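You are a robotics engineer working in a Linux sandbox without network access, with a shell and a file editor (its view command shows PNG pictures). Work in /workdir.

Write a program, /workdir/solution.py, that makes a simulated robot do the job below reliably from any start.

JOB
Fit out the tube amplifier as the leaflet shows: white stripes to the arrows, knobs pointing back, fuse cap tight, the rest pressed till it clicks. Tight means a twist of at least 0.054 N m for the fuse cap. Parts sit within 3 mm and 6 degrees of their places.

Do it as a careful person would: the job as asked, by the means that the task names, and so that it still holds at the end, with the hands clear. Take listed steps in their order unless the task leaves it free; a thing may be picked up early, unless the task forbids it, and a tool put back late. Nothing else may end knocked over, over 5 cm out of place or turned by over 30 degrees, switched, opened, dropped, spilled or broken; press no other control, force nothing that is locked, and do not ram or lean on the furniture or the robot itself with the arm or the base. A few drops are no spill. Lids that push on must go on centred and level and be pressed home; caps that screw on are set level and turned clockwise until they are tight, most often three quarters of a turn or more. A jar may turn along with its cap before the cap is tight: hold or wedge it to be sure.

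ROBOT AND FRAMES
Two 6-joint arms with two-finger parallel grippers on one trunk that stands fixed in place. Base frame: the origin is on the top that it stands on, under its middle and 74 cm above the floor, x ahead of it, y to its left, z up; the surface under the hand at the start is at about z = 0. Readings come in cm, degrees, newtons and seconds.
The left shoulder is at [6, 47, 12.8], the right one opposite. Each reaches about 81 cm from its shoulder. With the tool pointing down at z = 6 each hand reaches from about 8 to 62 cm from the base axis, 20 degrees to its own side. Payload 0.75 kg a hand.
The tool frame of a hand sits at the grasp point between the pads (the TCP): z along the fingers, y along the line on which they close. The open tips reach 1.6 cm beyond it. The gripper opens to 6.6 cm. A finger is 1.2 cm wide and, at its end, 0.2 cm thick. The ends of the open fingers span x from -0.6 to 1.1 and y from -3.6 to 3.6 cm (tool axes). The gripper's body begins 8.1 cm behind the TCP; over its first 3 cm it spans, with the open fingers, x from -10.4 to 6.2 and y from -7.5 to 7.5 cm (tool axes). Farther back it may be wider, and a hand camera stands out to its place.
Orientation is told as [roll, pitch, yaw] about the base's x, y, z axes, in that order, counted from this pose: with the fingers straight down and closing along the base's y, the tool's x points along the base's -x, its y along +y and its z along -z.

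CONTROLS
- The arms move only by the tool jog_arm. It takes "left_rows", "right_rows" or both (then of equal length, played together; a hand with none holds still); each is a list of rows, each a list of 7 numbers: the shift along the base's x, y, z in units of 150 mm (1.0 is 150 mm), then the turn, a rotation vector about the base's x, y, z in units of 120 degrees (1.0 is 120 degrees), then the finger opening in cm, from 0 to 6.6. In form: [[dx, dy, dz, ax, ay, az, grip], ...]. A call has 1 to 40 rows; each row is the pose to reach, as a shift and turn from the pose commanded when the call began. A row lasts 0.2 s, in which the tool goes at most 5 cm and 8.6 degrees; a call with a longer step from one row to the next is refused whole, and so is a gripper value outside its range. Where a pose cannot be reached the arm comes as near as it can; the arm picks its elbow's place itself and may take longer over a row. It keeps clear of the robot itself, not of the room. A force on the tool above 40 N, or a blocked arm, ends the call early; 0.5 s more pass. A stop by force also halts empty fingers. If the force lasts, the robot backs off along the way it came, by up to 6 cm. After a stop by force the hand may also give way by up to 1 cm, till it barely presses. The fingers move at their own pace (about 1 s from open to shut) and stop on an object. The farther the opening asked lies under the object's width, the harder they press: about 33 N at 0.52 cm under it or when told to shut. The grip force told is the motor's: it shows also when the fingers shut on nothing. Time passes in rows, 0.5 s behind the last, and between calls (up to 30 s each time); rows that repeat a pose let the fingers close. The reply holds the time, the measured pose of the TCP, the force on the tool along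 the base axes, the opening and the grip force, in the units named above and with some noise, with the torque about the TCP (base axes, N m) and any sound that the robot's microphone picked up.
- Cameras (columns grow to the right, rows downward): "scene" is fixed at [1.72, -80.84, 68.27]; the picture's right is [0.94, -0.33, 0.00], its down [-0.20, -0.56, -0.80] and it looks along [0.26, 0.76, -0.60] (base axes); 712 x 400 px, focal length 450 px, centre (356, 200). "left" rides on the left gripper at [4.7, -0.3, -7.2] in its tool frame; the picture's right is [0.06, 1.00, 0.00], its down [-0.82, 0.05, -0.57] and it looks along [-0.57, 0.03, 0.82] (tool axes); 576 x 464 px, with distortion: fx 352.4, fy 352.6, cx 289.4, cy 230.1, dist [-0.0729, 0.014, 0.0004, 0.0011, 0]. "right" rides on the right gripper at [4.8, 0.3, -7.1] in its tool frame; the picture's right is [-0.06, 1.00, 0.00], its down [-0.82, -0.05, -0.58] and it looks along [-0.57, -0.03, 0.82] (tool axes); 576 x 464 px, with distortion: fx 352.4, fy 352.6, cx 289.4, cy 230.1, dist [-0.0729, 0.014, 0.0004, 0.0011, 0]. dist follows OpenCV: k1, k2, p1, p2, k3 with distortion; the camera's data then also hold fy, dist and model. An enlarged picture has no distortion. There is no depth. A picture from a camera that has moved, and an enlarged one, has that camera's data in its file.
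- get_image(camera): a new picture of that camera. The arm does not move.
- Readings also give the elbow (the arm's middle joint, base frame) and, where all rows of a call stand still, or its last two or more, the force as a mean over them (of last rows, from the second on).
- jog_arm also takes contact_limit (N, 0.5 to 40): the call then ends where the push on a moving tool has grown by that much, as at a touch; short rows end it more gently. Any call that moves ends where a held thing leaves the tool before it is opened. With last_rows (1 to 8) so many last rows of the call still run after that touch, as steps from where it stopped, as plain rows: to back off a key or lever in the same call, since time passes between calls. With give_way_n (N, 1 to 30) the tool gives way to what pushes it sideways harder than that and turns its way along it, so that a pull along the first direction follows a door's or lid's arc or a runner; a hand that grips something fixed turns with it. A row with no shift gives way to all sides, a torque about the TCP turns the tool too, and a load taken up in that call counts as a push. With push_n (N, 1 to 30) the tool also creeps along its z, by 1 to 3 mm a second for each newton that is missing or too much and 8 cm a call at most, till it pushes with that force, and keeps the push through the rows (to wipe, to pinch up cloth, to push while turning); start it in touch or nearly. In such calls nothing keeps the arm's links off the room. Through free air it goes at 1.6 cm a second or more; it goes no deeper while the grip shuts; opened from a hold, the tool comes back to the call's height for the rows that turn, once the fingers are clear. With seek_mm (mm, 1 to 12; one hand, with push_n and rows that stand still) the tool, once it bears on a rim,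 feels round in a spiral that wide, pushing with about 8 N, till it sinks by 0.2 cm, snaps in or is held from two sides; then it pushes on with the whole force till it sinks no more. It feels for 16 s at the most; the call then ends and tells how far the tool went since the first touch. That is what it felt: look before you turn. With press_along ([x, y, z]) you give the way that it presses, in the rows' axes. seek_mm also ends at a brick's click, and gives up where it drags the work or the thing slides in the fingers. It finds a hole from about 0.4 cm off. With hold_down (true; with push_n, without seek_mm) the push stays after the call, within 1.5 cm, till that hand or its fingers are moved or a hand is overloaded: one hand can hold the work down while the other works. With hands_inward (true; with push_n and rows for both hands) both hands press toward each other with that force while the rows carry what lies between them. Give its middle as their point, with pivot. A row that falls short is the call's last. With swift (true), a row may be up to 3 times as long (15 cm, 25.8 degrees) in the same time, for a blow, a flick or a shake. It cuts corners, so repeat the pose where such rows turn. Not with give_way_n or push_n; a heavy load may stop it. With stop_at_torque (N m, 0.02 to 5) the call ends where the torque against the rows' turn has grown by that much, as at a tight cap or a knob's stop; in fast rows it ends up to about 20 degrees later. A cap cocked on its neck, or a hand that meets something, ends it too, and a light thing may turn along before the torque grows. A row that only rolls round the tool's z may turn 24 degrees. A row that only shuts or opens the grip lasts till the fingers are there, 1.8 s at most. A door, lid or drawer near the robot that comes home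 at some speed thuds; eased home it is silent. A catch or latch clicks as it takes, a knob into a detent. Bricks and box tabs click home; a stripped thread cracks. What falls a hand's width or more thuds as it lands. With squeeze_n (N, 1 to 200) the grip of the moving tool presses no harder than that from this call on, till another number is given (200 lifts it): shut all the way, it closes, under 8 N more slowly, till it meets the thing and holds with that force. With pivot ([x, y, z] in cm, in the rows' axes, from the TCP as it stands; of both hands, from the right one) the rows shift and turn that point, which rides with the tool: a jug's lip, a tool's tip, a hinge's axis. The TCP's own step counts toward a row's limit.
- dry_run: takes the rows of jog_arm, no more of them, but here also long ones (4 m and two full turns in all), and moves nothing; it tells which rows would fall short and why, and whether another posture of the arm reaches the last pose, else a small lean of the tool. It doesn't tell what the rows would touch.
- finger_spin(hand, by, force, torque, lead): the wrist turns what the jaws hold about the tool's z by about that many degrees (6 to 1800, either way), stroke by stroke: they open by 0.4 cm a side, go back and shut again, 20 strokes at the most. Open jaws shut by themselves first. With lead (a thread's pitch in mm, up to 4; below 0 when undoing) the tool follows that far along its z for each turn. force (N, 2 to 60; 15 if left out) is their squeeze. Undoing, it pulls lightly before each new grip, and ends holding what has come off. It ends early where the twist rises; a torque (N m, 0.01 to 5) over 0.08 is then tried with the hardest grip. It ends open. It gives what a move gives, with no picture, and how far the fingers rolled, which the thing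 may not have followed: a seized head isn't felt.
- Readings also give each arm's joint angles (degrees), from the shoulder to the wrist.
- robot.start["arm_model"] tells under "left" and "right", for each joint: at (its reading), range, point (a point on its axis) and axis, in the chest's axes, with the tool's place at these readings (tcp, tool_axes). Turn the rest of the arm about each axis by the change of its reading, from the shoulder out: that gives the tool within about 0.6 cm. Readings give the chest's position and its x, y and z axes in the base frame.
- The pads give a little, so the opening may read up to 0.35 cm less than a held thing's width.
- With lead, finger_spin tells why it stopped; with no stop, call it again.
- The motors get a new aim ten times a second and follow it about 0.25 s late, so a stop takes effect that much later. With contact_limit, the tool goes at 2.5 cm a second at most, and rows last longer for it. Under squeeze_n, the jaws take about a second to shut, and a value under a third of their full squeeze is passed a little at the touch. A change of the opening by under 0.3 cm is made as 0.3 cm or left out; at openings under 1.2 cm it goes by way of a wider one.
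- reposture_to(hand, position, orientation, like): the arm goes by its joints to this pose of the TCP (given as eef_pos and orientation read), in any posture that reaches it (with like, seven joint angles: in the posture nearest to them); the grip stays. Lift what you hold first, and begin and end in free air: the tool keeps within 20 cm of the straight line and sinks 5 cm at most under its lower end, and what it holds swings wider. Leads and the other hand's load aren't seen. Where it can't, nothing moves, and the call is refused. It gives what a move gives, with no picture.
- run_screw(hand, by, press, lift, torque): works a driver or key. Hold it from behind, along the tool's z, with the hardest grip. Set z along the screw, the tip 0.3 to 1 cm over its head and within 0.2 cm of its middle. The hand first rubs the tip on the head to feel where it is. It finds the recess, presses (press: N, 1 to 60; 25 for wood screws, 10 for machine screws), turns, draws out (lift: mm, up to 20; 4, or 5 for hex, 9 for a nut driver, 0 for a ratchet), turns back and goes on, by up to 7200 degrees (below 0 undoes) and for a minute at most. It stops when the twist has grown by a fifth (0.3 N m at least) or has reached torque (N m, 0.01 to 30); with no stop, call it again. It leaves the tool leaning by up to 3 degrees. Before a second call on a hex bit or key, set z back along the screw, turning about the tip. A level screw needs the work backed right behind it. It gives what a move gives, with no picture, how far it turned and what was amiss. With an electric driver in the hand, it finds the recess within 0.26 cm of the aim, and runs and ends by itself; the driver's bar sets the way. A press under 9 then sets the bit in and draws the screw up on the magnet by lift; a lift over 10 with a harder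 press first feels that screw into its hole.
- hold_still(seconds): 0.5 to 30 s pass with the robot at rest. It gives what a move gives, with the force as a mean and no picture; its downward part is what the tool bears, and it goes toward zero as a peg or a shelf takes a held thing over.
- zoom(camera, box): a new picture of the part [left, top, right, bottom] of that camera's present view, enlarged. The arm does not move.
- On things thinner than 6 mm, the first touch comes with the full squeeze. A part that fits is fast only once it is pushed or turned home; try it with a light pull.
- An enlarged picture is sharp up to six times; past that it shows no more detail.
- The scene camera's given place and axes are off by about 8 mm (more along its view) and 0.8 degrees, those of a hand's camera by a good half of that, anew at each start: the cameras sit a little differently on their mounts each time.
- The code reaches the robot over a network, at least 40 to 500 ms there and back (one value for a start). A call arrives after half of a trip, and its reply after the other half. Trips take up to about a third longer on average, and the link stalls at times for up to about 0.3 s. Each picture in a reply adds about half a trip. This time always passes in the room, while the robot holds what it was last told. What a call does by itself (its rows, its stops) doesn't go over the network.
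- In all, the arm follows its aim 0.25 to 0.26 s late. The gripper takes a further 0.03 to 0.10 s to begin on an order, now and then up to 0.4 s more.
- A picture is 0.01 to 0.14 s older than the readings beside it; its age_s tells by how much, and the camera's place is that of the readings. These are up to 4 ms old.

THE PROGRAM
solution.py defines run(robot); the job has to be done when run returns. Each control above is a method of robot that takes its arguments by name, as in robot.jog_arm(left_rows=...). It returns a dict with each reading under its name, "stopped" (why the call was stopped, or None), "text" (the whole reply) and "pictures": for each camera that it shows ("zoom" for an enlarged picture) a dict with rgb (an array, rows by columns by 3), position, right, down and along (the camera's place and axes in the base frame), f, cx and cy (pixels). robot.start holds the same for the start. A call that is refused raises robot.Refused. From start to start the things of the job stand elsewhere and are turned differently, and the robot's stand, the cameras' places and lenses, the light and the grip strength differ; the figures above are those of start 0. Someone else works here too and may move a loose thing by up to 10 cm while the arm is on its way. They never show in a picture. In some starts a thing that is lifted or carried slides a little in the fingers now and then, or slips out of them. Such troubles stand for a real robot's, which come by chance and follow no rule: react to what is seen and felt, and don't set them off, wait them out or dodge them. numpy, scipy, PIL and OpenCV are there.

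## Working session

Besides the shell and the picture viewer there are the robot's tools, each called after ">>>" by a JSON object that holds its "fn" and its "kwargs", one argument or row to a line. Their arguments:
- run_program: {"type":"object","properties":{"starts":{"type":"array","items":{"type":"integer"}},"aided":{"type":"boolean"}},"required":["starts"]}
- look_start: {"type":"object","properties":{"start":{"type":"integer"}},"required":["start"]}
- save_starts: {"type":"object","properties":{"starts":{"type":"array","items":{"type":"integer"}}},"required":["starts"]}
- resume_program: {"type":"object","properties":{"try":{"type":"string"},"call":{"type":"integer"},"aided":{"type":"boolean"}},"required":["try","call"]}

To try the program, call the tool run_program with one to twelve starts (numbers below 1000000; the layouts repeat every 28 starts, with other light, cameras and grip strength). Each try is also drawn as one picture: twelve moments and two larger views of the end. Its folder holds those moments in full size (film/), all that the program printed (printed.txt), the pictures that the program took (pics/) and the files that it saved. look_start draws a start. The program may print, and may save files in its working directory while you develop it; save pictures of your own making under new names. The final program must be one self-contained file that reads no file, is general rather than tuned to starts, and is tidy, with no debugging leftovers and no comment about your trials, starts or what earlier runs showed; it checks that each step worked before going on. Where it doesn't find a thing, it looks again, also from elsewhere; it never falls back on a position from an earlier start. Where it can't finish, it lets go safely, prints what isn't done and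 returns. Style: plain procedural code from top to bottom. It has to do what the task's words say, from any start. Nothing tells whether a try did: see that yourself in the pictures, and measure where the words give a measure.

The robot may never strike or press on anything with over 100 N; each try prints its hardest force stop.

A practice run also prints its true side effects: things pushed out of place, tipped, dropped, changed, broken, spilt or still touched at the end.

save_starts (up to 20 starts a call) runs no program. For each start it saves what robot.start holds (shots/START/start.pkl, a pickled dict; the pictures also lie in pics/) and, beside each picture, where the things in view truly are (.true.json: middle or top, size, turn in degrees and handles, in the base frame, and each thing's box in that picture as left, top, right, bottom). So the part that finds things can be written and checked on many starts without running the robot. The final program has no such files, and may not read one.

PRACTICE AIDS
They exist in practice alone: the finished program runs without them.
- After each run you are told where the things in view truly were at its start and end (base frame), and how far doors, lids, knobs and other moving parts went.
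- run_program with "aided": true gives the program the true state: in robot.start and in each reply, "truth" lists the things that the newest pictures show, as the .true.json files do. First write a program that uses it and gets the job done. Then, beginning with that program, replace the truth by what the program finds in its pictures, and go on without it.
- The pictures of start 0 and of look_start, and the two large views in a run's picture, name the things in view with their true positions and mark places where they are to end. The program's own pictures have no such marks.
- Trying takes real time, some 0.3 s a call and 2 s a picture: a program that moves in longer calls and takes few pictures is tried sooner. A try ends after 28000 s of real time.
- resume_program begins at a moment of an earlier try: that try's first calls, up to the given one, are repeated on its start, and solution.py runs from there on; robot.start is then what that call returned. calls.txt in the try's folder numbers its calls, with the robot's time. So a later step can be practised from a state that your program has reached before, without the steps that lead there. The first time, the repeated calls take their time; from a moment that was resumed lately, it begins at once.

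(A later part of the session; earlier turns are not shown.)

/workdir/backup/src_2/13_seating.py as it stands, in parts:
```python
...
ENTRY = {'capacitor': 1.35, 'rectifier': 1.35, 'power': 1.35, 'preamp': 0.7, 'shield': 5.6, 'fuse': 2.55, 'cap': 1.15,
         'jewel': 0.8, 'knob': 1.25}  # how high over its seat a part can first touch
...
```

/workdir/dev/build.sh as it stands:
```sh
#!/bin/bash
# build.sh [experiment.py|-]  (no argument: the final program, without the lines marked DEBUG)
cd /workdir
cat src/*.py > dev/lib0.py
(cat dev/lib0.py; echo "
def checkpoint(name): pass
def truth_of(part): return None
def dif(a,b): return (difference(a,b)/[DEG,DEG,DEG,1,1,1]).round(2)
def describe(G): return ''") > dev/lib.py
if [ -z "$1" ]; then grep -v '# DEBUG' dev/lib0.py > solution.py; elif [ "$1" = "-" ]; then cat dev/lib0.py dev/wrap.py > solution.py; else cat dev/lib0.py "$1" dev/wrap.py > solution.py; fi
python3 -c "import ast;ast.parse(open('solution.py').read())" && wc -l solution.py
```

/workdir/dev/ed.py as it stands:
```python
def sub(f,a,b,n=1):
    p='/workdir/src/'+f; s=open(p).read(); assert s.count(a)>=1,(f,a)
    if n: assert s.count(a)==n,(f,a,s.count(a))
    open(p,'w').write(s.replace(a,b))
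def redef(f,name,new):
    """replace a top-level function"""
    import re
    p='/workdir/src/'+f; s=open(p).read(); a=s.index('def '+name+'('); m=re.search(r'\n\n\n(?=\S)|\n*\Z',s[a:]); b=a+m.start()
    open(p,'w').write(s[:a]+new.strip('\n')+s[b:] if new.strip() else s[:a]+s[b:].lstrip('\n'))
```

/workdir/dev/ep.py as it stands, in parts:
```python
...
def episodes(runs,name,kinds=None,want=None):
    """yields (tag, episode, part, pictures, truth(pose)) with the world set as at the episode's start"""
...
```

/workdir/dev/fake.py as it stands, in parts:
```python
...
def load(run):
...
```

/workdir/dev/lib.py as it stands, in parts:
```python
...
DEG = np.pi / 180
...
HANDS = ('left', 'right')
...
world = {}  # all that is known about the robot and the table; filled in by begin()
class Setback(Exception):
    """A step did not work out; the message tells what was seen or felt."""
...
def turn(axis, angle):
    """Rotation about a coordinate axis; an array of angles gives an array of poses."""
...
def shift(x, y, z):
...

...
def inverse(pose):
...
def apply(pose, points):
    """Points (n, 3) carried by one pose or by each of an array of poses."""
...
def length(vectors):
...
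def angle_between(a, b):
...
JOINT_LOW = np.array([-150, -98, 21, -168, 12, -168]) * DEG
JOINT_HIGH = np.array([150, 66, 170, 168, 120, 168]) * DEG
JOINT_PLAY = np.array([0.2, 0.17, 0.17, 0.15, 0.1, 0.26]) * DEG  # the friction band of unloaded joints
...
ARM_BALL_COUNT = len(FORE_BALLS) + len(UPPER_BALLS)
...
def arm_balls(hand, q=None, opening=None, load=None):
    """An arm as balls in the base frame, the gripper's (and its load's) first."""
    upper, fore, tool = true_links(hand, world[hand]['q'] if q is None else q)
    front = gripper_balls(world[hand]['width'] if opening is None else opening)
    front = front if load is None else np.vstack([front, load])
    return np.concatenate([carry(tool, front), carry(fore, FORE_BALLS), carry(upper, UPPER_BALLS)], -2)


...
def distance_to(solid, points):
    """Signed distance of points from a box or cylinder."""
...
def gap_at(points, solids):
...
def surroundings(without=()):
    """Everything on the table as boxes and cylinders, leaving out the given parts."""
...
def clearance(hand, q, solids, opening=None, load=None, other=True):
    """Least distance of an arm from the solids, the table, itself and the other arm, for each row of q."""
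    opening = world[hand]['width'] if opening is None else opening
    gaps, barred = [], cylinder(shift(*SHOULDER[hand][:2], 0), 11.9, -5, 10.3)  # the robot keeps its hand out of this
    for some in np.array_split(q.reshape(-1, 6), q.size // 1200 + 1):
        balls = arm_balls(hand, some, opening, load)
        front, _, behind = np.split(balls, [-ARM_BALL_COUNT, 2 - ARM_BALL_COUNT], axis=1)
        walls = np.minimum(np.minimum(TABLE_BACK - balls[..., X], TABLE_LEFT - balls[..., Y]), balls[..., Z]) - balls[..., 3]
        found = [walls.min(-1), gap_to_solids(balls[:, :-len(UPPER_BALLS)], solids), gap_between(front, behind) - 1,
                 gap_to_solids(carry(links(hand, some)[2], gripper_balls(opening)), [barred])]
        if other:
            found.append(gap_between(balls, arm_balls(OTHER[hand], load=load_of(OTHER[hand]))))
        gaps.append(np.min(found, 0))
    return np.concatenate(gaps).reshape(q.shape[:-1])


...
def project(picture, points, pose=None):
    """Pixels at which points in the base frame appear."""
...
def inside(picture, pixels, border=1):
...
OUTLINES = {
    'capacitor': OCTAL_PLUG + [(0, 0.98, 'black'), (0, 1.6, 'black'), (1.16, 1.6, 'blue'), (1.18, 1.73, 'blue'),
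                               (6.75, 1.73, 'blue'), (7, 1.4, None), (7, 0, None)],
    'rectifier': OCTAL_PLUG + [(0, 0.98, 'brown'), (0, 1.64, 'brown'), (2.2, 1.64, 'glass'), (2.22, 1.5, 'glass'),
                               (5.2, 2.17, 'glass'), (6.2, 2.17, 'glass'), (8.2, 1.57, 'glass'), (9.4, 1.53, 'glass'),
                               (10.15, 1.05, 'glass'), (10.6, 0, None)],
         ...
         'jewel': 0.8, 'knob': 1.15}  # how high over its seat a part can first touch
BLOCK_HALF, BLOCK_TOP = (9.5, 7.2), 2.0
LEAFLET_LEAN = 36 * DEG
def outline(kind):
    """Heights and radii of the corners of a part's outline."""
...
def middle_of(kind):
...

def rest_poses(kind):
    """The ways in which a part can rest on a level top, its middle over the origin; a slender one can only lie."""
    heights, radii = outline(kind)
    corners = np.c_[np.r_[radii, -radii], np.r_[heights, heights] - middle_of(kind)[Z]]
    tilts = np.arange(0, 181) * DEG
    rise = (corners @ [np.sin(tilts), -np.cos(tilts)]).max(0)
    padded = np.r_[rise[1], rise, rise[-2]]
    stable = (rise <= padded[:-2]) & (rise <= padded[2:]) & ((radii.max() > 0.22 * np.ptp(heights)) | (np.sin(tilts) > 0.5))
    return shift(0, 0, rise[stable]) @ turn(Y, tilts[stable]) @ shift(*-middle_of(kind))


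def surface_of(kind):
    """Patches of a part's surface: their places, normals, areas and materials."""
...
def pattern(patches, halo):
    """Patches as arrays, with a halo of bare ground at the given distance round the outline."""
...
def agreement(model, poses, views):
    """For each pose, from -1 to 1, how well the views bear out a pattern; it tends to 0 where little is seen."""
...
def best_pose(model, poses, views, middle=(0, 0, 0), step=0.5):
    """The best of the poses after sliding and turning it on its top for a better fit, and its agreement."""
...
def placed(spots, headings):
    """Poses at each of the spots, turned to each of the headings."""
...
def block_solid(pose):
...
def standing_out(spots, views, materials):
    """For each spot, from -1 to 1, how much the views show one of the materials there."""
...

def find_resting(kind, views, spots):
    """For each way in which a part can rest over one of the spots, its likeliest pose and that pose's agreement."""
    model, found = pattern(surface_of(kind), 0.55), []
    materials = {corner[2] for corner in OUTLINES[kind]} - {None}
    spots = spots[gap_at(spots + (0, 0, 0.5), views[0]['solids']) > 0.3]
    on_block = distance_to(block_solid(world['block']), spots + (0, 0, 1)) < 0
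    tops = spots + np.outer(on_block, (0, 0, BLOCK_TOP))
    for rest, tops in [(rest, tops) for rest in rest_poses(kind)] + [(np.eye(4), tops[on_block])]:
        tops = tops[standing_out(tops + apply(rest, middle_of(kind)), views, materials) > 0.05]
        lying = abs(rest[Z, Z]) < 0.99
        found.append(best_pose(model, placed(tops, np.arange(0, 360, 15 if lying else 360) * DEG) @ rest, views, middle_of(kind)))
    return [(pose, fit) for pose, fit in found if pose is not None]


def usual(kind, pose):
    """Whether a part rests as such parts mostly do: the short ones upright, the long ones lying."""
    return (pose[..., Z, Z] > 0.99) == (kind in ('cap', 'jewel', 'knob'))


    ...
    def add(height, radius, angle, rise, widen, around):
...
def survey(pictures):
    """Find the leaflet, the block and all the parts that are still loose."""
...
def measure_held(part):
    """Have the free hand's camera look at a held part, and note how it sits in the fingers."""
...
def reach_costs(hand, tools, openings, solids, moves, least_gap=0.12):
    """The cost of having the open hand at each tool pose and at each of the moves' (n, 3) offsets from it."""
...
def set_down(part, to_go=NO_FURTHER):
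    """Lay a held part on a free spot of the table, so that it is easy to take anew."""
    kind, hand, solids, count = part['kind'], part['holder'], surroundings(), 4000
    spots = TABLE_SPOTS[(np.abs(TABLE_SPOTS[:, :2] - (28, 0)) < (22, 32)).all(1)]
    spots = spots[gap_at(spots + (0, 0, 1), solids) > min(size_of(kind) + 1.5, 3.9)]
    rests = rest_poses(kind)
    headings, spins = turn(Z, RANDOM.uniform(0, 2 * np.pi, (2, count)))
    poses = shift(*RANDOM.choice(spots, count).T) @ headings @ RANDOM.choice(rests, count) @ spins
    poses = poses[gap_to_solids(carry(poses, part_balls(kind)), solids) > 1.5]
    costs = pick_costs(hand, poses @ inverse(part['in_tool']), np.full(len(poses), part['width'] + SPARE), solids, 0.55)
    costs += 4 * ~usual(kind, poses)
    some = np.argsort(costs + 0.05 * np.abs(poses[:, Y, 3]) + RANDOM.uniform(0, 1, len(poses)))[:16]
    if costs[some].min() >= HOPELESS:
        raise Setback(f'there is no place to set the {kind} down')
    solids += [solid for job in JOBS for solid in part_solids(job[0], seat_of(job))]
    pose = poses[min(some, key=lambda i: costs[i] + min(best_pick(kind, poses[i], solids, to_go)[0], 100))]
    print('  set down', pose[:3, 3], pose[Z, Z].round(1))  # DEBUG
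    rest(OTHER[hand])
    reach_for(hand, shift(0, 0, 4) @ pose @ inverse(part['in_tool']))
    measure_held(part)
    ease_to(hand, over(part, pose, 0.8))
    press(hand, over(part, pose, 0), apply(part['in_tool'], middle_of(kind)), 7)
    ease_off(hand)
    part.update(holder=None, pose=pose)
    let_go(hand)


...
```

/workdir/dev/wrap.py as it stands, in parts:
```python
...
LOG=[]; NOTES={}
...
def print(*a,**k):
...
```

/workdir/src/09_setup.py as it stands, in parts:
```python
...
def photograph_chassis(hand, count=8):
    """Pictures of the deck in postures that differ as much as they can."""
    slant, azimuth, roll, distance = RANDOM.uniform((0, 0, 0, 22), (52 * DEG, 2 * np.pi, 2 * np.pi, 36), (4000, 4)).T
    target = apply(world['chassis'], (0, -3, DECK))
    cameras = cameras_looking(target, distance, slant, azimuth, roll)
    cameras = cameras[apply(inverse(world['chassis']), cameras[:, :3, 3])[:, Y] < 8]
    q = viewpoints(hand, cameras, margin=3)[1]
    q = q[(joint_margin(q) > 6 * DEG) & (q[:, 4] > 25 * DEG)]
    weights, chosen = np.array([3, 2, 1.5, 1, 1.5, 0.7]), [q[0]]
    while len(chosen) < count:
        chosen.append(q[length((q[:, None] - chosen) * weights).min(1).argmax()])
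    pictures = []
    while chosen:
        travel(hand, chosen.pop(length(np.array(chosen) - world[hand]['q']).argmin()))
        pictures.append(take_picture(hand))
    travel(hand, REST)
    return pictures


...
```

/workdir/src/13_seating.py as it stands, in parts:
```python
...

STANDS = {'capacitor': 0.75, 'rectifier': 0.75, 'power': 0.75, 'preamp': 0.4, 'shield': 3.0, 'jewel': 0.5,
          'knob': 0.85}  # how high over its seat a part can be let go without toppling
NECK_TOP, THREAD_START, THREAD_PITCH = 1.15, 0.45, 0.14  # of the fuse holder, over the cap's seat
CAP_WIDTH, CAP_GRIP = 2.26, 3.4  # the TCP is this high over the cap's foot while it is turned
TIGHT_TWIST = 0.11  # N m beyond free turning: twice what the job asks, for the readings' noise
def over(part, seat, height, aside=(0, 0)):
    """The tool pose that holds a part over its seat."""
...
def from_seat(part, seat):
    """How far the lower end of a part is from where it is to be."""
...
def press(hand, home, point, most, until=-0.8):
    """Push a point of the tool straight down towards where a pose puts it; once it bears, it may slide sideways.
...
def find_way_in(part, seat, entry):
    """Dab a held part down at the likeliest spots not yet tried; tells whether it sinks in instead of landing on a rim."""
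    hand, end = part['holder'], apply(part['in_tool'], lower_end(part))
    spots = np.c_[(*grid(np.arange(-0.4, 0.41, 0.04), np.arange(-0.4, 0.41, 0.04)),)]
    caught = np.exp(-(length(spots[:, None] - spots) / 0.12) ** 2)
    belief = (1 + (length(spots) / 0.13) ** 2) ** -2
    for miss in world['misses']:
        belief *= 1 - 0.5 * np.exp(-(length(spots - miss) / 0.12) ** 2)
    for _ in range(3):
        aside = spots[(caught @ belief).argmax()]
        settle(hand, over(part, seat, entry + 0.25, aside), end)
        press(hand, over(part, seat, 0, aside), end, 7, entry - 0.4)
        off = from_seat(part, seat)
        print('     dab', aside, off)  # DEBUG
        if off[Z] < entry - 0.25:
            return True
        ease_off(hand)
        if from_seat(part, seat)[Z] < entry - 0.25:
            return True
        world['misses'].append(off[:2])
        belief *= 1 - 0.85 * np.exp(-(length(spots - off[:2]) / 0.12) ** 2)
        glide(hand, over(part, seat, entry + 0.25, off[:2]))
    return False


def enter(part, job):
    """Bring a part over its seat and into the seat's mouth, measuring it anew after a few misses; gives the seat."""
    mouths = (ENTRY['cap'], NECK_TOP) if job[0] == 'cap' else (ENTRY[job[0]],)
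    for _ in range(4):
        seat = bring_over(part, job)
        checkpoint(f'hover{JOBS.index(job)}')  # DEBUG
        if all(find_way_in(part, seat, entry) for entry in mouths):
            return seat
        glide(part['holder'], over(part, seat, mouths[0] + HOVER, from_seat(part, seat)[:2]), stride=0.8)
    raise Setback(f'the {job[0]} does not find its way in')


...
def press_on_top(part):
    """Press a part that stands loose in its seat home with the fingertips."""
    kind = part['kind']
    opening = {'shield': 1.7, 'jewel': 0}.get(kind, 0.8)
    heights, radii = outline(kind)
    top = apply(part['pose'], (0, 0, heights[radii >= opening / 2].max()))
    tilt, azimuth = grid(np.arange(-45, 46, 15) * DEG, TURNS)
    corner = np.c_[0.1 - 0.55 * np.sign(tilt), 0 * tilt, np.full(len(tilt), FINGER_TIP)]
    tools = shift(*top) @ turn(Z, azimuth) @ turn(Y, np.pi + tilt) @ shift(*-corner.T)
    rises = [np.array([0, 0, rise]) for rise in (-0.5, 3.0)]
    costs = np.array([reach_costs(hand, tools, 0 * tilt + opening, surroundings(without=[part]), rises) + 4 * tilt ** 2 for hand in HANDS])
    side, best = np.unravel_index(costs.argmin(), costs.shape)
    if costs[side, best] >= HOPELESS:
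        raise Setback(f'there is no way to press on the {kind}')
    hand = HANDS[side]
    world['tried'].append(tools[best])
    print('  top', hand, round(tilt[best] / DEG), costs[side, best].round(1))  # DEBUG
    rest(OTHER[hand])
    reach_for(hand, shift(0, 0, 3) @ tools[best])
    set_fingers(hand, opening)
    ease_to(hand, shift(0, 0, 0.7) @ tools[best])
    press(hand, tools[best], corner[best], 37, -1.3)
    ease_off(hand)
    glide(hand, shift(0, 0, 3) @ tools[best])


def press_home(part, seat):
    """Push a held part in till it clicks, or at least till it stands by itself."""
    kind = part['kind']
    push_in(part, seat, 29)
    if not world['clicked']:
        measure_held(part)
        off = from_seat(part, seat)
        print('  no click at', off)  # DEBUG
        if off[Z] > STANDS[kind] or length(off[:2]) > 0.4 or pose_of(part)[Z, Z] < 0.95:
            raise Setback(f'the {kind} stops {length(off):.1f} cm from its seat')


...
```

```bash
cd /workdir/dev; cat > t59.py <<'E'
from ep import *
import lib
ims=[]
for tag,e,part,P,truth in episodes('040_start72','measure_resting',['shield']):
    print(tag,len(P),part['pose'][:3,3].round(2),part['pose'][2,2].round(2), e['error'],truth('shield',part['pose']))
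    if e['error']: ims+=[cv2.resize(p['rgb'],(400,322)) for p in P[:2]]
cv2.imwrite('/workdir/view/a.png',np.hstack(ims)[:,:,::-1])
E
rm -f ../view/a.png; OMP_NUM_THREADS=1 python3 t59.py; tail -22 ../runs/040_start72/printed.txt | cut -c1-200
```

```text
040/72:690 2 [ 11.78 -19.45   1.4 ] 0.0 None (array([ 0.11,  0.01, -0.  ]), 90, 0)
040/72:746 2 [15.17 -4.77  1.4 ] 0.0 None (array([ 0.12,  0.04, -0.  ]), 90, 1)
040/72:989 2 [11.4  5.2  6. ] -1.0 the shield is no longer where it was seen (array([0.42, 0.33, 0.  ]), 0, 180)
040/72:1040 2 [ 3.99 -1.96  6.  ] -1.0 the shield is no longer where it was seen (array([7.83, 7.49, 0.  ]), 0, 180)
capacitor: the capacitor is no longer where it was seen | capacitor: the capacitor slipped out of the fingers | preamp: there is no free way for the right arm | shield: the shield stops 6.0 cm from it
```

View /workdir/view/a.png

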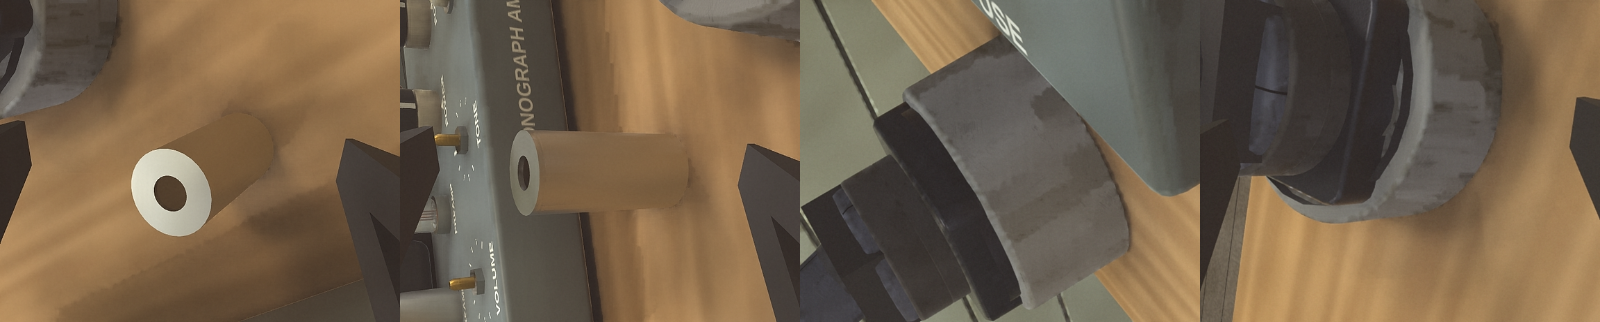

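```bash
cd /workdir/dev; cat lay.py; python3 - <<'E'
import json,glob,collections
for n in range(28):
    T={}
    for f in glob.glob(f'/workdir/shots/{n}/pics/*.true.json')+glob.glob(f'/workdir/shots/{n}/*.true.json'):
        J=json.load(open(f)); J=J if isinstance(J,list) else J.get('things',J)
        for t in J: T[(t['name'],tuple(t['centre']))]=t
    o=[f"{t['name'][:12]}:{t.get('tilt')}@{t['centre']}" for t in T.values() if (t['name'][:3] in('fil','bro','bla','sma','tub') and t.get('tilt',0)<60) or (t['name'][:3] in ('fus','pil','poi') and t.get('tilt',0)>5)]
    print(n,len(T),o)
E
```

```text
import json, numpy as np, cv2
def things(s):
    T={}
    for ss in (s,s+28):
      if ss>39: continue
      for c in ['scene','left','right']:
        for t in json.load(open(f'shots/{ss}/pics/000_{c}.true.json'))['things']:
            if not any(k[0]==t['name'] and np.linalg.norm(np.array(k[1])-t['centre'])<1 for k in T):
                T[(t['name'],tuple(t['centre']))]=t
    return T
if __name__=='__main__':
  ims=[]
  for s in range(28):
    T=things(s)
    im=np.full((330,480,3),255,np.uint8)
    P=lambda x,y:(int(240-y*3.6),int(300-x*3.6))
    for k,t in sorted(T.items()):
        n=t['name']; c=t['centre']
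        if n in('amplifier chassis','drilled tube block','amplifier leaflet'):
            a=np.radians(t['yaw']); u=np.array([np.cos(a),np.sin(a)]); v=np.array([-u[1],u[0]])
            pts=[P(*(np.array(c[:2])+i*u*t['size'][0]/2+j*v*t['size'][1]/2)) for i,j in((1,1),(1,-1),(-1,-1),(-1,1))]
            cv2.polylines(im,[np.array(pts)],True,(0,0,0),1)
        else:
            col={'fil':(255,0,0),'bro':(0,80,160),'bla':(0,0,0),'sma':(0,180,0),'tub':(128,128,128),'fus':(200,0,200),'pil':(0,0,255),'poi':(0,200,200),'gla':(255,200,0)}[n[:3]]
            if t['tilt']>45:
                a=np.radians(t['yaw']+90); u=np.array([np.cos(a),np.sin(a)])*t['size'][2]/2
                cv2.circle(im,P(*c[:2]),int(t['size'][0]*1.8),col,1)
            else: cv2.circle(im,P(*c[:2]),max(2,int(t['size'][0]*1.8)),col,-1)
    for y in(47,-47): cv2.circle(im,P(6,y),25,(0,0,0),2)
    cv2.circle(im,P(0,0),15,(0,0,0),2)
    cv2.putText(im,str(s),(5,25),0,0.8,(0,0,255),2)
    ims.append(im)
    ch=[t for t in T.values() if t['name']=='amplifier chassis'][0]
    bl=[t for t in T.values() if t['name']=='drilled tube block']
    print(s,len(T),ch['centre'],ch['yaw'],ch['size'],[(b['centre'],b['yaw'],b['size']) for b in bl],[(t['name'][:8],t['centre'],t['tilt']) for t in T.values() if (t['tilt']<45 and t['name'][:3] in('fil','bro','bla','sma','tub','gla')) or (t['tilt']>5 and t['name'][:3] in ('fus','pil','poi','gla')) or t['tilt']>100])
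  M=np.vstack([np.hstack(ims[i:i+4]) for i in range(0,28,4)])
  cv2.imwrite('view/lay.png',M)
0 15 []
1 14 []
2 14 []
3 16 []
4 15 ['black-based :0@[21.7, 34.2, 4.8]']
5 15 []
6 15 ['filter capac:0@[28.9, 33.1, 4.9]']
7 16 []
8 15 []
9 15 []
10 15 []
11 14 ['small preamp:0@[22.1, 19.5, 4.1]']
12 14 ['black-based :0@[39.5, 17.2, 5.5]']
13 15 []
14 14 []
15 15 []
16 15 []
17 16 []
18 15 []
19 16 []
20 15 []
21 14 []
22 16 []
23 16 []
24 15 []
25 15 []
26 15 []
27 15 []
```

```bash
cd /workdir; awk '/== power/{p=1} /== preamp/{p=0} p' runs/040_start60/debug.txt | cut -c1-200 | head -30; python3 - <<'E'
import json,glob
for n in (4,32,12,6,11):
    T={}
    for f in glob.glob(f'/workdir/shots/{n}/pics/*.true.json'):
        for t in json.load(open(f))['things']: T[(t['name'],tuple(t['centre']))]=t
    print(n,[(t['name'][:10],t['centre'],t['tilt'],t['yaw']) for t in T.values() if t['name'][:3] in('bla','dri')])
E
```

```text
== power 0
  rest fit 0.72 [ 0.17 -0.05  0.01] t91 y164
  pick left h1.0/t90/a270 1.2 3.9
  relook 0.7 [ 0.05 -0.02 -0.01]
  held 0.66 98.0 [ 0.56  0.22  0.62 -0.01  0.04  0.05] [ 0.08  0.09 -0.03] t55 y100
  pass right h6.2/t15/a225 3.1 [37.  7. 17.]
  relook 0.7 [-0.02 -0.04 -0.07]
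  hover right 0.3 [57. 27. 65.  1. 75. 13.]
  held 0.71 -103.5 [-0.05  0.09 -0.14 -0.01 -0.08 -0.05] [ 0.08  0.06 -0.05] t0 y168
  hover right 2.2 [ 51.  43.  37.  20. 103. -95.]
  held 0.71 0.5 [ 0.59  0.28 -0.01 -0.03  0.03 -0.04] [0.15 0.1  0.04] t0 y-89
checkpoint hover2 call 322
   1.61:1 1.23:1(0.15) 1.11:0(0.11) 0.85:1 
     dab [-0. -0.] [-0.01  0.01  0.85]
  [335 jog_arm] None heard: snap
   0.85:1 0.08:6 0.09:1 0.08:4 0.07:5 0.07:9 -0.03:13 CLICK
checkpoint job3 call 338
== power 0
  rest fit 0.71 [ 0.21 -0.02  0.02] t91 y-128
  pick left h1.1/t105/a180 1.2 3.6
  relook 0.79 [-0.03  0.03 -0.07]
  held 0.64 None [ 9.48  6.09 10.69 -0.21  0.01  0.2 ] [ 0.16  0.13 -0.18] t72 y-4
  pass right h6.2/t15/a90 3.0 [26. 10. 18.]
  relook 0.79 [0.   0.06 0.09]
  hover right 0.3 [ 48.  17.  80.  14.  74. 136.]
  held 0.72 -82.9 [ 0.39 -1.    0.38  0.04  0.06 -0.14] [ 0.12 -0.01 -0.13] t2 y-172
  hover right 2.4 [ 47.  35.  51.  16. 104.  57.]
  held 0.73 2.1 [-0.16  0.19 -0.43 -0.03  0.05 -0.09] [ 0.09  0.02 -0.05] t1 y-90
checkpoint hover3 call 420
   1.51:-0 1.30:0(0.19) 0.97:1 0.61:0 
4 [('black-base', [21.7, 34.2, 4.8], 0, 144.0), ('black-base', [42.1, 35.5, 1.6], 91, 164.0), ('drilled tu', [29.0, 24.5, 1.0], 0, -90.0)]
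32 [('black-base', [21.7, 34.2, 4.8], 0, 144.0), ('black-base', [42.1, 35.5, 1.6], 91, 164.0), ('drilled tu', [29.0, 24.5, 1.0], 0, -90.0)]
12 [('black-base', [46.3, -5.1, 1.6], 91, -69.0), ('black-base', [39.5, 17.2, 5.5], 0, 75.0), ('drilled tu', [32.7, 20.0, 1.0], 0, -88.0)]
6 [('black-base', [44.2, 13.7, 1.6], 91, 82.0), ('black-base', [6.6, 22.8, 1.6], 91, 135.0), ('drilled tu', [29.0, 29.5, 1.0], 0, -90.0)]
11 [('black-base', [21.0, 41.0, 1.6], 91, 131.0), ('black-base', [16.3, 19.0, 1.6], 91, 149.0), ('drilled tu', [29.0, 24.5, 1.0], 0, -90.0)]
```

```bash
cd /workdir/dev; ls ../runs | grep -E "start(4|32|60)$"; python3 - <<'E'
import pickle,glob
for run in sorted(glob.glob('/workdir/runs/*_start4')+glob.glob('/workdir/runs/*_start32')+glob.glob('/workdir/runs/*_start60')):
    try: LOG=pickle.load(open(run+'/log.pkl','rb'))[0]
    except Exception as x: print(run,x); continue
    seen=set()
    for i,e in enumerate(LOG):
        if isinstance(e[2],dict):
            for t in e[2].get('truth') or []:
                if t['name'].startswith('black') and t['centre'][2]<6:
                    k=(tuple(round(c) for c in t['centre']),t['tilt'])
                    if k not in seen: seen.add(k); print(run[-14:],i,e[2].get('time_s'),t['centre'],t['tilt'],t['yaw'])
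E
```

```text
014_start4
040_start60
uns/014_start4 0 0.0 [21.7, 34.2, 4.8] 0 144.0
uns/014_start4 0 0.0 [42.1, 35.5, 1.6] 91 164.0
ns/040_start60 0 0.0 [21.7, 34.2, 4.8] 0 144.0
ns/040_start60 8 None [42.1, 35.5, 1.6] 91 164.0
ns/040_start60 172 451.5 [18.5, 37.3, 2.9] 65 157.0
ns/040_start60 173 455.3 [18.6, 37.3, 2.9] 65 157.0
ns/040_start60 190 488.1 [18.6, 37.3, 2.9] 66 158.0
ns/040_start60 201 520.6 [18.6, 37.2, 2.8] 67 159.0
ns/040_start60 212 546.9 [18.6, 37.2, 2.8] 68 159.0
ns/040_start60 213 550.3 [18.5, 37.4, 1.6] 91 -128.0
ns/040_start60 262 661.4 [42.2, 35.6, 5.7] 91 165.0
ns/040_start60 365 909.5 [18.6, 37.3, 4.7] 110 -67.0
```

```bash
cd /workdir; awk '/== power/{exit} 1' runs/040_start60/debug.txt | cut -c1-200 | head -40; cd dev;  python3 - <<'E'
import pickle,glob
LOG=pickle.load(open('/workdir/runs/040_start60/log.pkl','rb'))[0]
last=None
for i,e in enumerate(LOG[:180]):
    if isinstance(e[2],dict):
        for t in e[2].get('truth') or []:
            if t['name'].startswith('black') and t['centre'][0]<30:
                k=(t['centre'],t['tilt'])
                if k!=last: print(i,e[2].get('time_s'),k)
                last=k; li=i
                if k[1]==0: l0=i
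print(l0)
E
cat > t59.py <<'E'
from ep import *
for tag,e,part,P,truth in episodes('040_start60','survey'):
    print(tag); 
    for p in e['after']: print(p['kind'],p['pose'][:3,3],p['pose'][2,2].round(2))
    print(world['block'])
E
OMP_NUM_THREADS=1 python3 t59.py
```

```text
== getting ready 0
left [ 4.74 -0.28 -7.17] [-0.02  0.08 -0.08] [0.15 0.02 0.  ]
right [ 4.74  0.28 -7.17] [ 0.12 -0.14 -0.05] [0.12 0.03 0.  ]
calibrated on 23 pictures to 0.35 px
checkpoint job0 call 76
== capacitor 0
  rest fit 0.87 [0.18 0.04 0.09] t90 y-146
  pick left h2.0/t90/a105 1.2 3.9
  relook 0.89 [ 0.01 -0.   -0.05]
  held 0.82 2.4 [ 0.38 -0.06  0.24  0.06 -0.04 -0.03] [ 0.13  0.06 -0.03] t54 y76
  pass right h5.6/t15/a15 3.1 [37. -3. 17.]
  relook 0.92 [-0.02  0.03 -0.  ]
  hover right 0.3 [  46.   20.   77.   -4.   72. -146.]
  held 0.82 0.0 [ 0.07  0.05 -0.11  0.23  0.09 -0.03] [ 0.04  0.05 -0.1 ] t0 y-91
checkpoint hover0 call 145
   1.52:-0 1.45:-0 1.10:3 1.10:1 1.07:3 0.91:4 0.83:5(0.12) 
     dab [-0. -0.] [0.1  0.05 0.83]
  [160 jog_arm] None heard: snap
   0.83:5 0.71:6 0.65:8 0.53:14 0.52:10 0.43:16 0.06:17 CLICK
checkpoint job1 call 163
== rectifier 0
  rest fit 0.6 [0.12 0.1  0.04] t84 y122
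  pick left h5.7/t90/a0 1.2 3.4
  relook 0.76 [-0.02 -0.01 -0.04]
  held 0.76 81.5 [-0.72  0.04 -0.69 -0.   -0.15 -0.  ] [ 0.16  0.04 -0.02] t53 y70
  pass right h9.0/t15/a195 3.1 [33. -1. 19.]
  relook 0.76 [ 0.01 -0.09 -0.03]
  hover right 0.3 [51.  6. 90. -5. 74. 38.]
  held 0.72 -0.7 [ 0.37 -0.76  0.33 -0.01 -0.04  0.05] [ 0.09  0.11 -0.11] t1 y-91
checkpoint hover1 call 226
   1.45:-1 1.14:-0 0.76:1 
     dab [-0. -0.] [ 0.   -0.    0.76]
  [236 jog_arm] None heard: snap
   0.76:1 0.32:0 0.19:4 0.15:12(0.14) 0.16:9 0.15:11 0.06:15(0.13) CLICK
checkpoint job2 call 239
0 0.0 ([21.7, 34.2, 4.8], 0)
172 451.5 ([18.5, 37.3, 2.9], 65)
173 455.3 ([18.6, 37.3, 2.9], 65)
171
040/60:76
capacitor [16.19 16.76  1.73] 0.0
rectifier [24.45 38.57  1.71] 0.09
power [42.29 31.96  1.67] -0.02
power [24.06 34.13  1.67] -0.02
shield [ 29.09 -30.7    1.4 ] 0.0
shield [  6.78 -32.94   1.4 ] 0.0
preamp [43.61 24.44  1.04] 0.0
jewel [21.28  6.4   0.  ] 1.0
knob [ 41.7  -26.92   0.  ] 1.0
knob [ 52.33 -21.48   0.  ] 1.0
cap [ 19.91 -33.19   0.  ] 1.0
fuse [22.46 24.39  0.4 ] 1.0
None
040/60:555
capacitor [ 42.12 -11.6    6.65] 1.0
rectifier [ 35.1  -14.36   6.65] 1.0
power [35.17 -1.16  6.65] 1.0
power [35.14 -7.56  6.65] 1.0
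preamp [35.24 11.24  6.  ] 1.0
shield [ 28.97 -30.64   1.4 ] 0.0
shield [  6.83 -33.03   1.4 ] 0.0
preamp [16.61 31.21  1.04] 0.0
jewel [21.29  6.41  0.  ] 1.0
knob [ 41.68 -26.87   0.  ] 1.0
knob [ 52.32 -21.5    0.  ] 1.0
cap [ 19.84 -33.2    0.  ] 1.0
fuse [22.32 24.56  0.4 ] 1.0
[[ 1.    0.02  0.   30.06]
 [-0.02  1.    0.   24.23]
 [ 0.    0.    1.    0.  ]
 [ 0.    0.    0.    1.  ]]
```

```bash
cd /workdir/dev; cat > t59.py <<'E'
from ep import *
ims=[]
for tag,e,part,P,truth in episodes('040_start60','survey'):
    for p in P:
        px=project(p,np.array([22.7,34.,4.]))
        if inside(p,px,50): 
            x,y=px.astype(int); im=cv2.copyMakeBorder(p['rgb'],100,100,100,100,0)[y:y+200,x:x+200]; ims.append(cv2.resize(im,(400,400),interpolation=cv2.INTER_CUBIC))
    break
print(len(ims))
cv2.imwrite('/workdir/view/a.png',np.hstack(ims[:4])[:,:,::-1])
E
rm -f ../view/a.png; OMP_NUM_THREADS=1 python3 t59.py
```

```text
2
```

View /workdir/view/a.png

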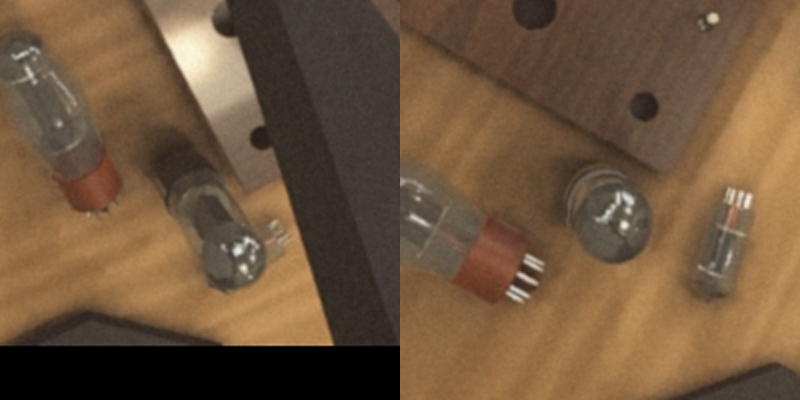

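```bash
cd /workdir; cp -r src backup/src_6; cd dev; python3 - <<'E'
from ed import *
# wrist pitch limit and self clearance
sub('01_geometry.py','JOINT_HIGH = np.array([150, 66, 170, 168, 120, 168]) * DEG','JOINT_HIGH = np.array([150, 66, 170, 168, 107, 168]) * DEG')
sub('02_space.py','''    """An arm as balls in the base frame, the gripper's (and its load's) first."""''','''    """An arm as balls in the base frame: its load, its gripper, its forearm and its upper arm."""''')
sub('02_space.py','np.vstack([front, load])','np.vstack([load, front])')
sub('02_space.py','np.split(balls, [-ARM_BALL_COUNT, 2 - ARM_BALL_COUNT], axis=1)','np.split(balls, [-2 - ARM_BALL_COUNT, 2 - ARM_BALL_COUNT], axis=1)  # the wrist lies between')
# rest poses
redef('06_parts.py','rest_poses','''
def rest_poses(kind):
    """The ways in which a part can rest on a level top, its middle over the origin; a long one not on its head."""
    heights, radii = outline(kind)
    corners = np.c_[np.r_[radii, -radii], np.r_[heights, heights] - middle_of(kind)[Z]]
    tilts = np.arange(0, 181) * DEG
    rise = (corners @ [np.sin(tilts), -np.cos(tilts)]).max(0)
    padded = np.r_[rise[1], rise, rise[-2]]
    stable = (rise <= padded[:-2]) & (rise <= padded[2:]) & ((kind in SHORT_PARTS) | (tilts < 150 * DEG))
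    return shift(0, 0, rise[stable]) @ turn(Y, tilts[stable]) @ shift(*-middle_of(kind))
''')
sub('06_parts.py',"BLOCK_HALF, BLOCK_TOP =","SHORT_PARTS = ('cap', 'jewel', 'knob')\nBLOCK_HALF, BLOCK_TOP =")
sub('07_finding.py',"(kind in ('cap', 'jewel', 'knob'))","(kind in SHORT_PARTS)")
sub('11_planning.py',"kind in ('cap', 'jewel', 'knob')","kind in SHORT_PARTS")
redef('07_finding.py','find_resting','''
def find_resting(kind, views, spots):
    """For each way in which a part can rest over one of the spots, its likeliest pose and that pose's agreement."""
    model, found = pattern(surface_of(kind), 0.55), []
    materials = {corner[2] for corner in OUTLINES[kind]} - {None}
    spots = spots[gap_at(spots + (0, 0, 0.5), views[0]['solids']) > 0.3]
    on_block = distance_to(block_solid(world['block']), spots + (0, 0, 1)) < 0
    tops = spots + np.outer(on_block, (0, 0, BLOCK_TOP))
    ways = [(rest, tops[~on_block] if rest[Z, Z] > 0.99 else tops) for rest in rest_poses(kind)]
    for rest, tops in ways + [(np.eye(4), tops[on_block])]:  # a part that stands on the block has its pins in a hole
        tops = tops[standing_out(tops + apply(rest, middle_of(kind)), views, materials) > 0.05]
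        lying = abs(rest[Z, Z]) < 0.99
        found.append(best_pose(model, placed(tops, np.arange(0, 360, 15 if lying else 360) * DEG) @ rest, views, middle_of(kind)))
    return [(pose, fit) for pose, fit in found if pose is not None]
''')
sub('12_handling.py',"""    rests = rest_poses(kind)
""","""    rests = rest_poses(kind)
    rests = rests[usual(kind, rests) | (kind in SHORT_PARTS)]
""")
E
./build.sh -; cat > t61.py <<'E'
from ep import *
import lib
KIND={'fil':'capacitor','bro':'rectifier','bla':'power','sma':'preamp','tub':'shield','fus':'cap','pil':'jewel','poi':'knob','gla':'fuse'}
def judge(e,tag):
    r=world['robot']; ch=[t for x in r.LOG if isinstance(x[2],dict) for t in x[2].get('truth') or [] if 'chassis' in t['name']][0]
    M=world['chassis']@shift(-.1,.3,0)@inverse(shift(*ch['centre'][:2],0)@turn(Z,ch['yaw']*DEG)); T={}
    for p in e['pictures']:
        for t in r.LOG[p['call']][2].get('truth') or []:
            if t['name'][:3] in KIND: T[t['name'],tuple(np.round(t['centre']))]=t
    out=[]; fitted=[p for p in world['parts'] if p['job']]; used=set()
    for t in T.values():
        k=KIND[t['name'][:3]]; at=apply(M,t['centre']); c=[p for p in world['parts'] if p['kind']==k]
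        d=[length(apply(p['pose'],middle_of(k))-at) for p in c]
        if not c or min(d)>2.5: out.append(f'MISS {k}{at.round()} t{t["tilt"]}'); continue
        p=c[np.argmin(d)]; used.add(id(p)); ax=(M@turn(Z,t['yaw']*DEG)@turn(Y,t['tilt']*DEG))[:3,2]; a=angle_between(ax,p['pose'][:3,2])/DEG
        if k in('shield','fuse'): a=min(a,180-a)
        if min(d)>1 or a>25: out.append(f'{k} off {min(d):.1f}/{a:.0f}')
    out+=[f'FALSE {p["kind"]}{p["pose"][:3,3].round()}' for p in world['parts'] if id(p) not in used and not p['job']]
    print(tag,len(T),'; '.join(out),flush=True)
if __name__=='__main__':
  for tag,e,part,P,truth in episodes(sys.argv[1],'survey'):
    try: survey(P); judge(e,tag)
    except Setback as x: print(tag,x)
E
(OMP_NUM_THREADS=1 python3 t61.py "040_start[56]*" &  OMP_NUM_THREADS=1 python3 t61.py "040_start7* 038* 039*"; wait)
```

```text
2366 solution.py
040/57:73 13 capacitor off 0.1/88; rectifier off 0.3/121; power off 0.5/85; power off 0.2/88; preamp off 0.4/179
038/28:87 13 capacitor off 0.4/89; rectifier off 0.2/121; power off 0.3/84; power off 0.2/85; preamp off 0.4/174; preamp off 0.4/178
038/28:617 13 preamp off 0.3/92
040/57:111 13 capacitor off 0.2/87; rectifier off 0.2/120; power off 0.6/87; power off 0.3/90; preamp off 0.3/177
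038/31:86 13 capacitor off 0.5/80; rectifier off 0.1/123; power off 0.3/86; power off 0.5/82
040/57:144 13 capacitor off 0.2/89; rectifier off 0.2/119; power off 0.4/84; power off 0.3/90
038/34:86 13 rectifier off 0.0/120; power off 0.4/84; power off 0.2/80; preamp off 0.0/93
040/57:179 13 capacitor off 0.2/90; rectifier off 0.2/120; power off 0.5/86; power off 0.8/88; preamp off 0.2/180
038/34:430 13 power off 0.2/80; preamp off 0.1/92; preamp off 0.0/178
038/34:660 13 preamp off 0.1/92
040/57:214 13 capacitor off 0.2/87; rectifier off 0.2/120; power off 0.6/86; power off 0.9/89
038/34:728 13 preamp off 0.1/91
038/34:793 13 preamp off 0.1/92
040/58:79 13 capacitor off 0.2/90; rectifier off 0.2/119; power off 0.1/84; power off 0.2/83; preamp off 0.3/179
038/34:859 13 preamp off 0.1/90
040/60:76 13 capacitor off 0.3/88; rectifier off 0.1/120; power off 0.3/84; preamp off 0.1/179
040/60:555 13 
038/39:86 13 rectifier off 0.1/78; power off 0.3/84; power off 0.1/86; preamp off 0.3/178; capacitor off 0.2/87
040/68:77 13 capacitor off 0.3/87; rectifier off 0.2/120; power off 0.1/86; preamp off 0.2/177
038/39:731 13 preamp off 0.3/180; MISS preamp[ 23. -17.   7.] t90
038/39:938 13 MISS preamp[ 22. -16.   6.] t90
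038/39:978 13 MISS preamp[ 22. -16.   6.] t90; jewel off 0.3/139; FALSE preamp[63. 19.  1.]
038/39:1028 13 MISS preamp[ 22. -16.   6.] t90; FALSE preamp[ 63. -21.   1.]
038/39:1068 13 MISS preamp[ 22. -16.   6.] t90
040/70:75 13 capacitor off 0.3/92; rectifier off 0.2/120; power off 0.3/84; power off 0.3/85; preamp off 0.2/177; jewel off 0.3/90
040/72:76 13 capacitor off 0.2/88; rectifier off 0.0/122; power off 0.6/84; power off 0.4/84; preamp off 0.2/88; jewel off 0.2/122
040/72:115 13 capacitor off 0.1/90; rectifier off 0.3/123; power off 0.1/84; power off 0.4/84; preamp off 0.3/177; preamp off 0.2/89; jewel off 0.3/139
040/72:200 13 capacitor off 0.2/89; rectifier off 0.1/122; power off 0.2/83; power off 0.9/82; preamp off 0.2/95
040/72:1040 13 MISS shield[12.  6.  3.] t0; FALSE shield[ 4. -2.  0.]
040/72:1086 13 MISS shield[12.  6.  3.] t0
040/75:76 13 capacitor off 0.1/88; rectifier off 0.2/120; power off 0.2/82; power off 0.2/84
040/75:935 13 shield off 0.2/29; jewel off 0.7/139
040/75:1129 13 jewel off 0.7/139
040/78:78 13 capacitor off 0.3/88; rectifier off 0.3/61; power off 0.2/80; power off 0.4/84
```

```bash
cd /workdir/dev; python3 - <<'E'
import re
s=open('t61.py').read()
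s=s.replace("a=angle_between(ax,p['pose'][:3,2])/DEG","a=abs(np.arccos(np.clip(p['pose'][2,2],-1,1))/DEG-t['tilt'])")
open('t61.py','w').write(s)
from ed import *
sub('13_seating.py',"""'preamp': 0.4, 'shield': 3.0, 'jewel': 0.5,""","""'preamp': 0.4, 'shield': 0.45, 'jewel': 0.5,""")
sub('13_seating.py',"""NECK_TOP, THREAD_START, THREAD_PITCH = 1.15, 0.45, 0.14  # of the fuse holder, over the cap's seat
""","""SECOND_RIM = {'shield': 0.8, 'cap': 1.15}  # how high over its seat a part meets a narrower mouth than the first
THREAD_START, THREAD_PITCH = 0.45, 0.14  # of the fuse holder, over the cap's seat
""")
sub('13_seating.py',"""    for _ in range(3):
        aside = spots""","""    press(hand, over(part, seat, 0), end, 7, entry + 1.8)
    for _ in range(3 if from_seat(part, seat)[Z] < entry + 2 else 0):
        aside = spots""")
sub('13_seating.py',"""    mouths = (ENTRY['cap'], NECK_TOP) if job[0] == 'cap' else (ENTRY[job[0]],)
""","""    mouths = [heights[job[0]] for heights in (ENTRY, SECOND_RIM) if job[0] in heights]
""")
sub('13_seating.py',"""    costs = np.array([reach_costs(hand, tools, 0 * tilt + opening, surroundings(without=[part]), rises) + 4 * tilt ** 2 for hand in HANDS])
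""","""    solids = surroundings(without=[other for other in world['parts'] if other['job'] and other['job'][1] == part['job'][1]])
    costs = np.array([reach_costs(hand, tools, 0 * tilt + opening, solids, rises) + 4 * tilt ** 2 for hand in HANDS])
""")
sub('13_seating.py',"""    if not world['clicked']:
        measure_held(part)
        off""","""    if not world['clicked']:
        slid = max(0.15 - from_seat(part, seat)[Z], 0)  # it cannot be below its seat: the fingers have slid down it
        part['in_tool'] = part['in_tool'] @ shift(0, 0, slid)
        measure_held(part)
        off""")
sub('09_setup.py',"""    weights, chosen = np.array""","""    if len(q) < count:
        raise Setback(f'the {hand} camera cannot get round the chassis')
    weights, chosen = np.array""")
E
./build.sh -; cat t41.py; timeout 550 env OMP_NUM_THREADS=1 python3 t41.py 2>&1 | tail -32
```

```text
2373 solution.py
from truthworld import *
for n in range(28):
    setup(n); out=[]; any_={h:0 for h in HANDS}
    for job in JOBS:
        k=job[0]; L=[p for p in world['parts'] if p['kind']==k and not p['job']]
        if not L: continue
        c=[best_pick(k,p['pose'],surroundings([p]),any_) for p in L]; i=int(np.argmin([x[0] for x in c])); p=L[i]; c=c[i]
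        if c[0]>2.5: out.append(f"{k}:{c[0]:.1f}@{apply(p['pose'],middle_of(k)).round()} w{c[3]:.1f} gap{clearance(c[1],joints_for(c[1],p['pose']@c[2])[0],surroundings([p]),c[3]+c[4],other=False):.2f}")
        p.update(job=job,pose=seat_of(job))
    if out: print(n,' '.join(out),flush=True)
1 rectifier:16.8@[37. -6.  2.] w4.3 gap0.67
2 preamp:16.6@[22. 18.  1.] w5.6 gap0.46
4 shield:16.4@[  9. -33.   1.] w6.0 gap0.89
10 preamp:5.2@[50.  6.  1.] w2.1 gap0.14
14 preamp:17.3@[22. 11.  1.] w5.6 gap0.05
15 preamp:16.5@[41.  8.  1.] w5.6 gap0.51
16 preamp:16.5@[14.  5.  1.] w5.6 gap0.61
18 preamp:16.6@[39. 16.  1.] w5.6 gap0.42
24 preamp:16.6@[26. 21.  1.] w5.6 gap0.38
25 capacitor:3.4@[22. 55.  2.] w3.5 gap0.15 preamp:17.4@[19. 39.  1.] w5.6 gap0.03
27 shield:2.6@[ 11. -34.   1.] w2.8 gap0.19
```

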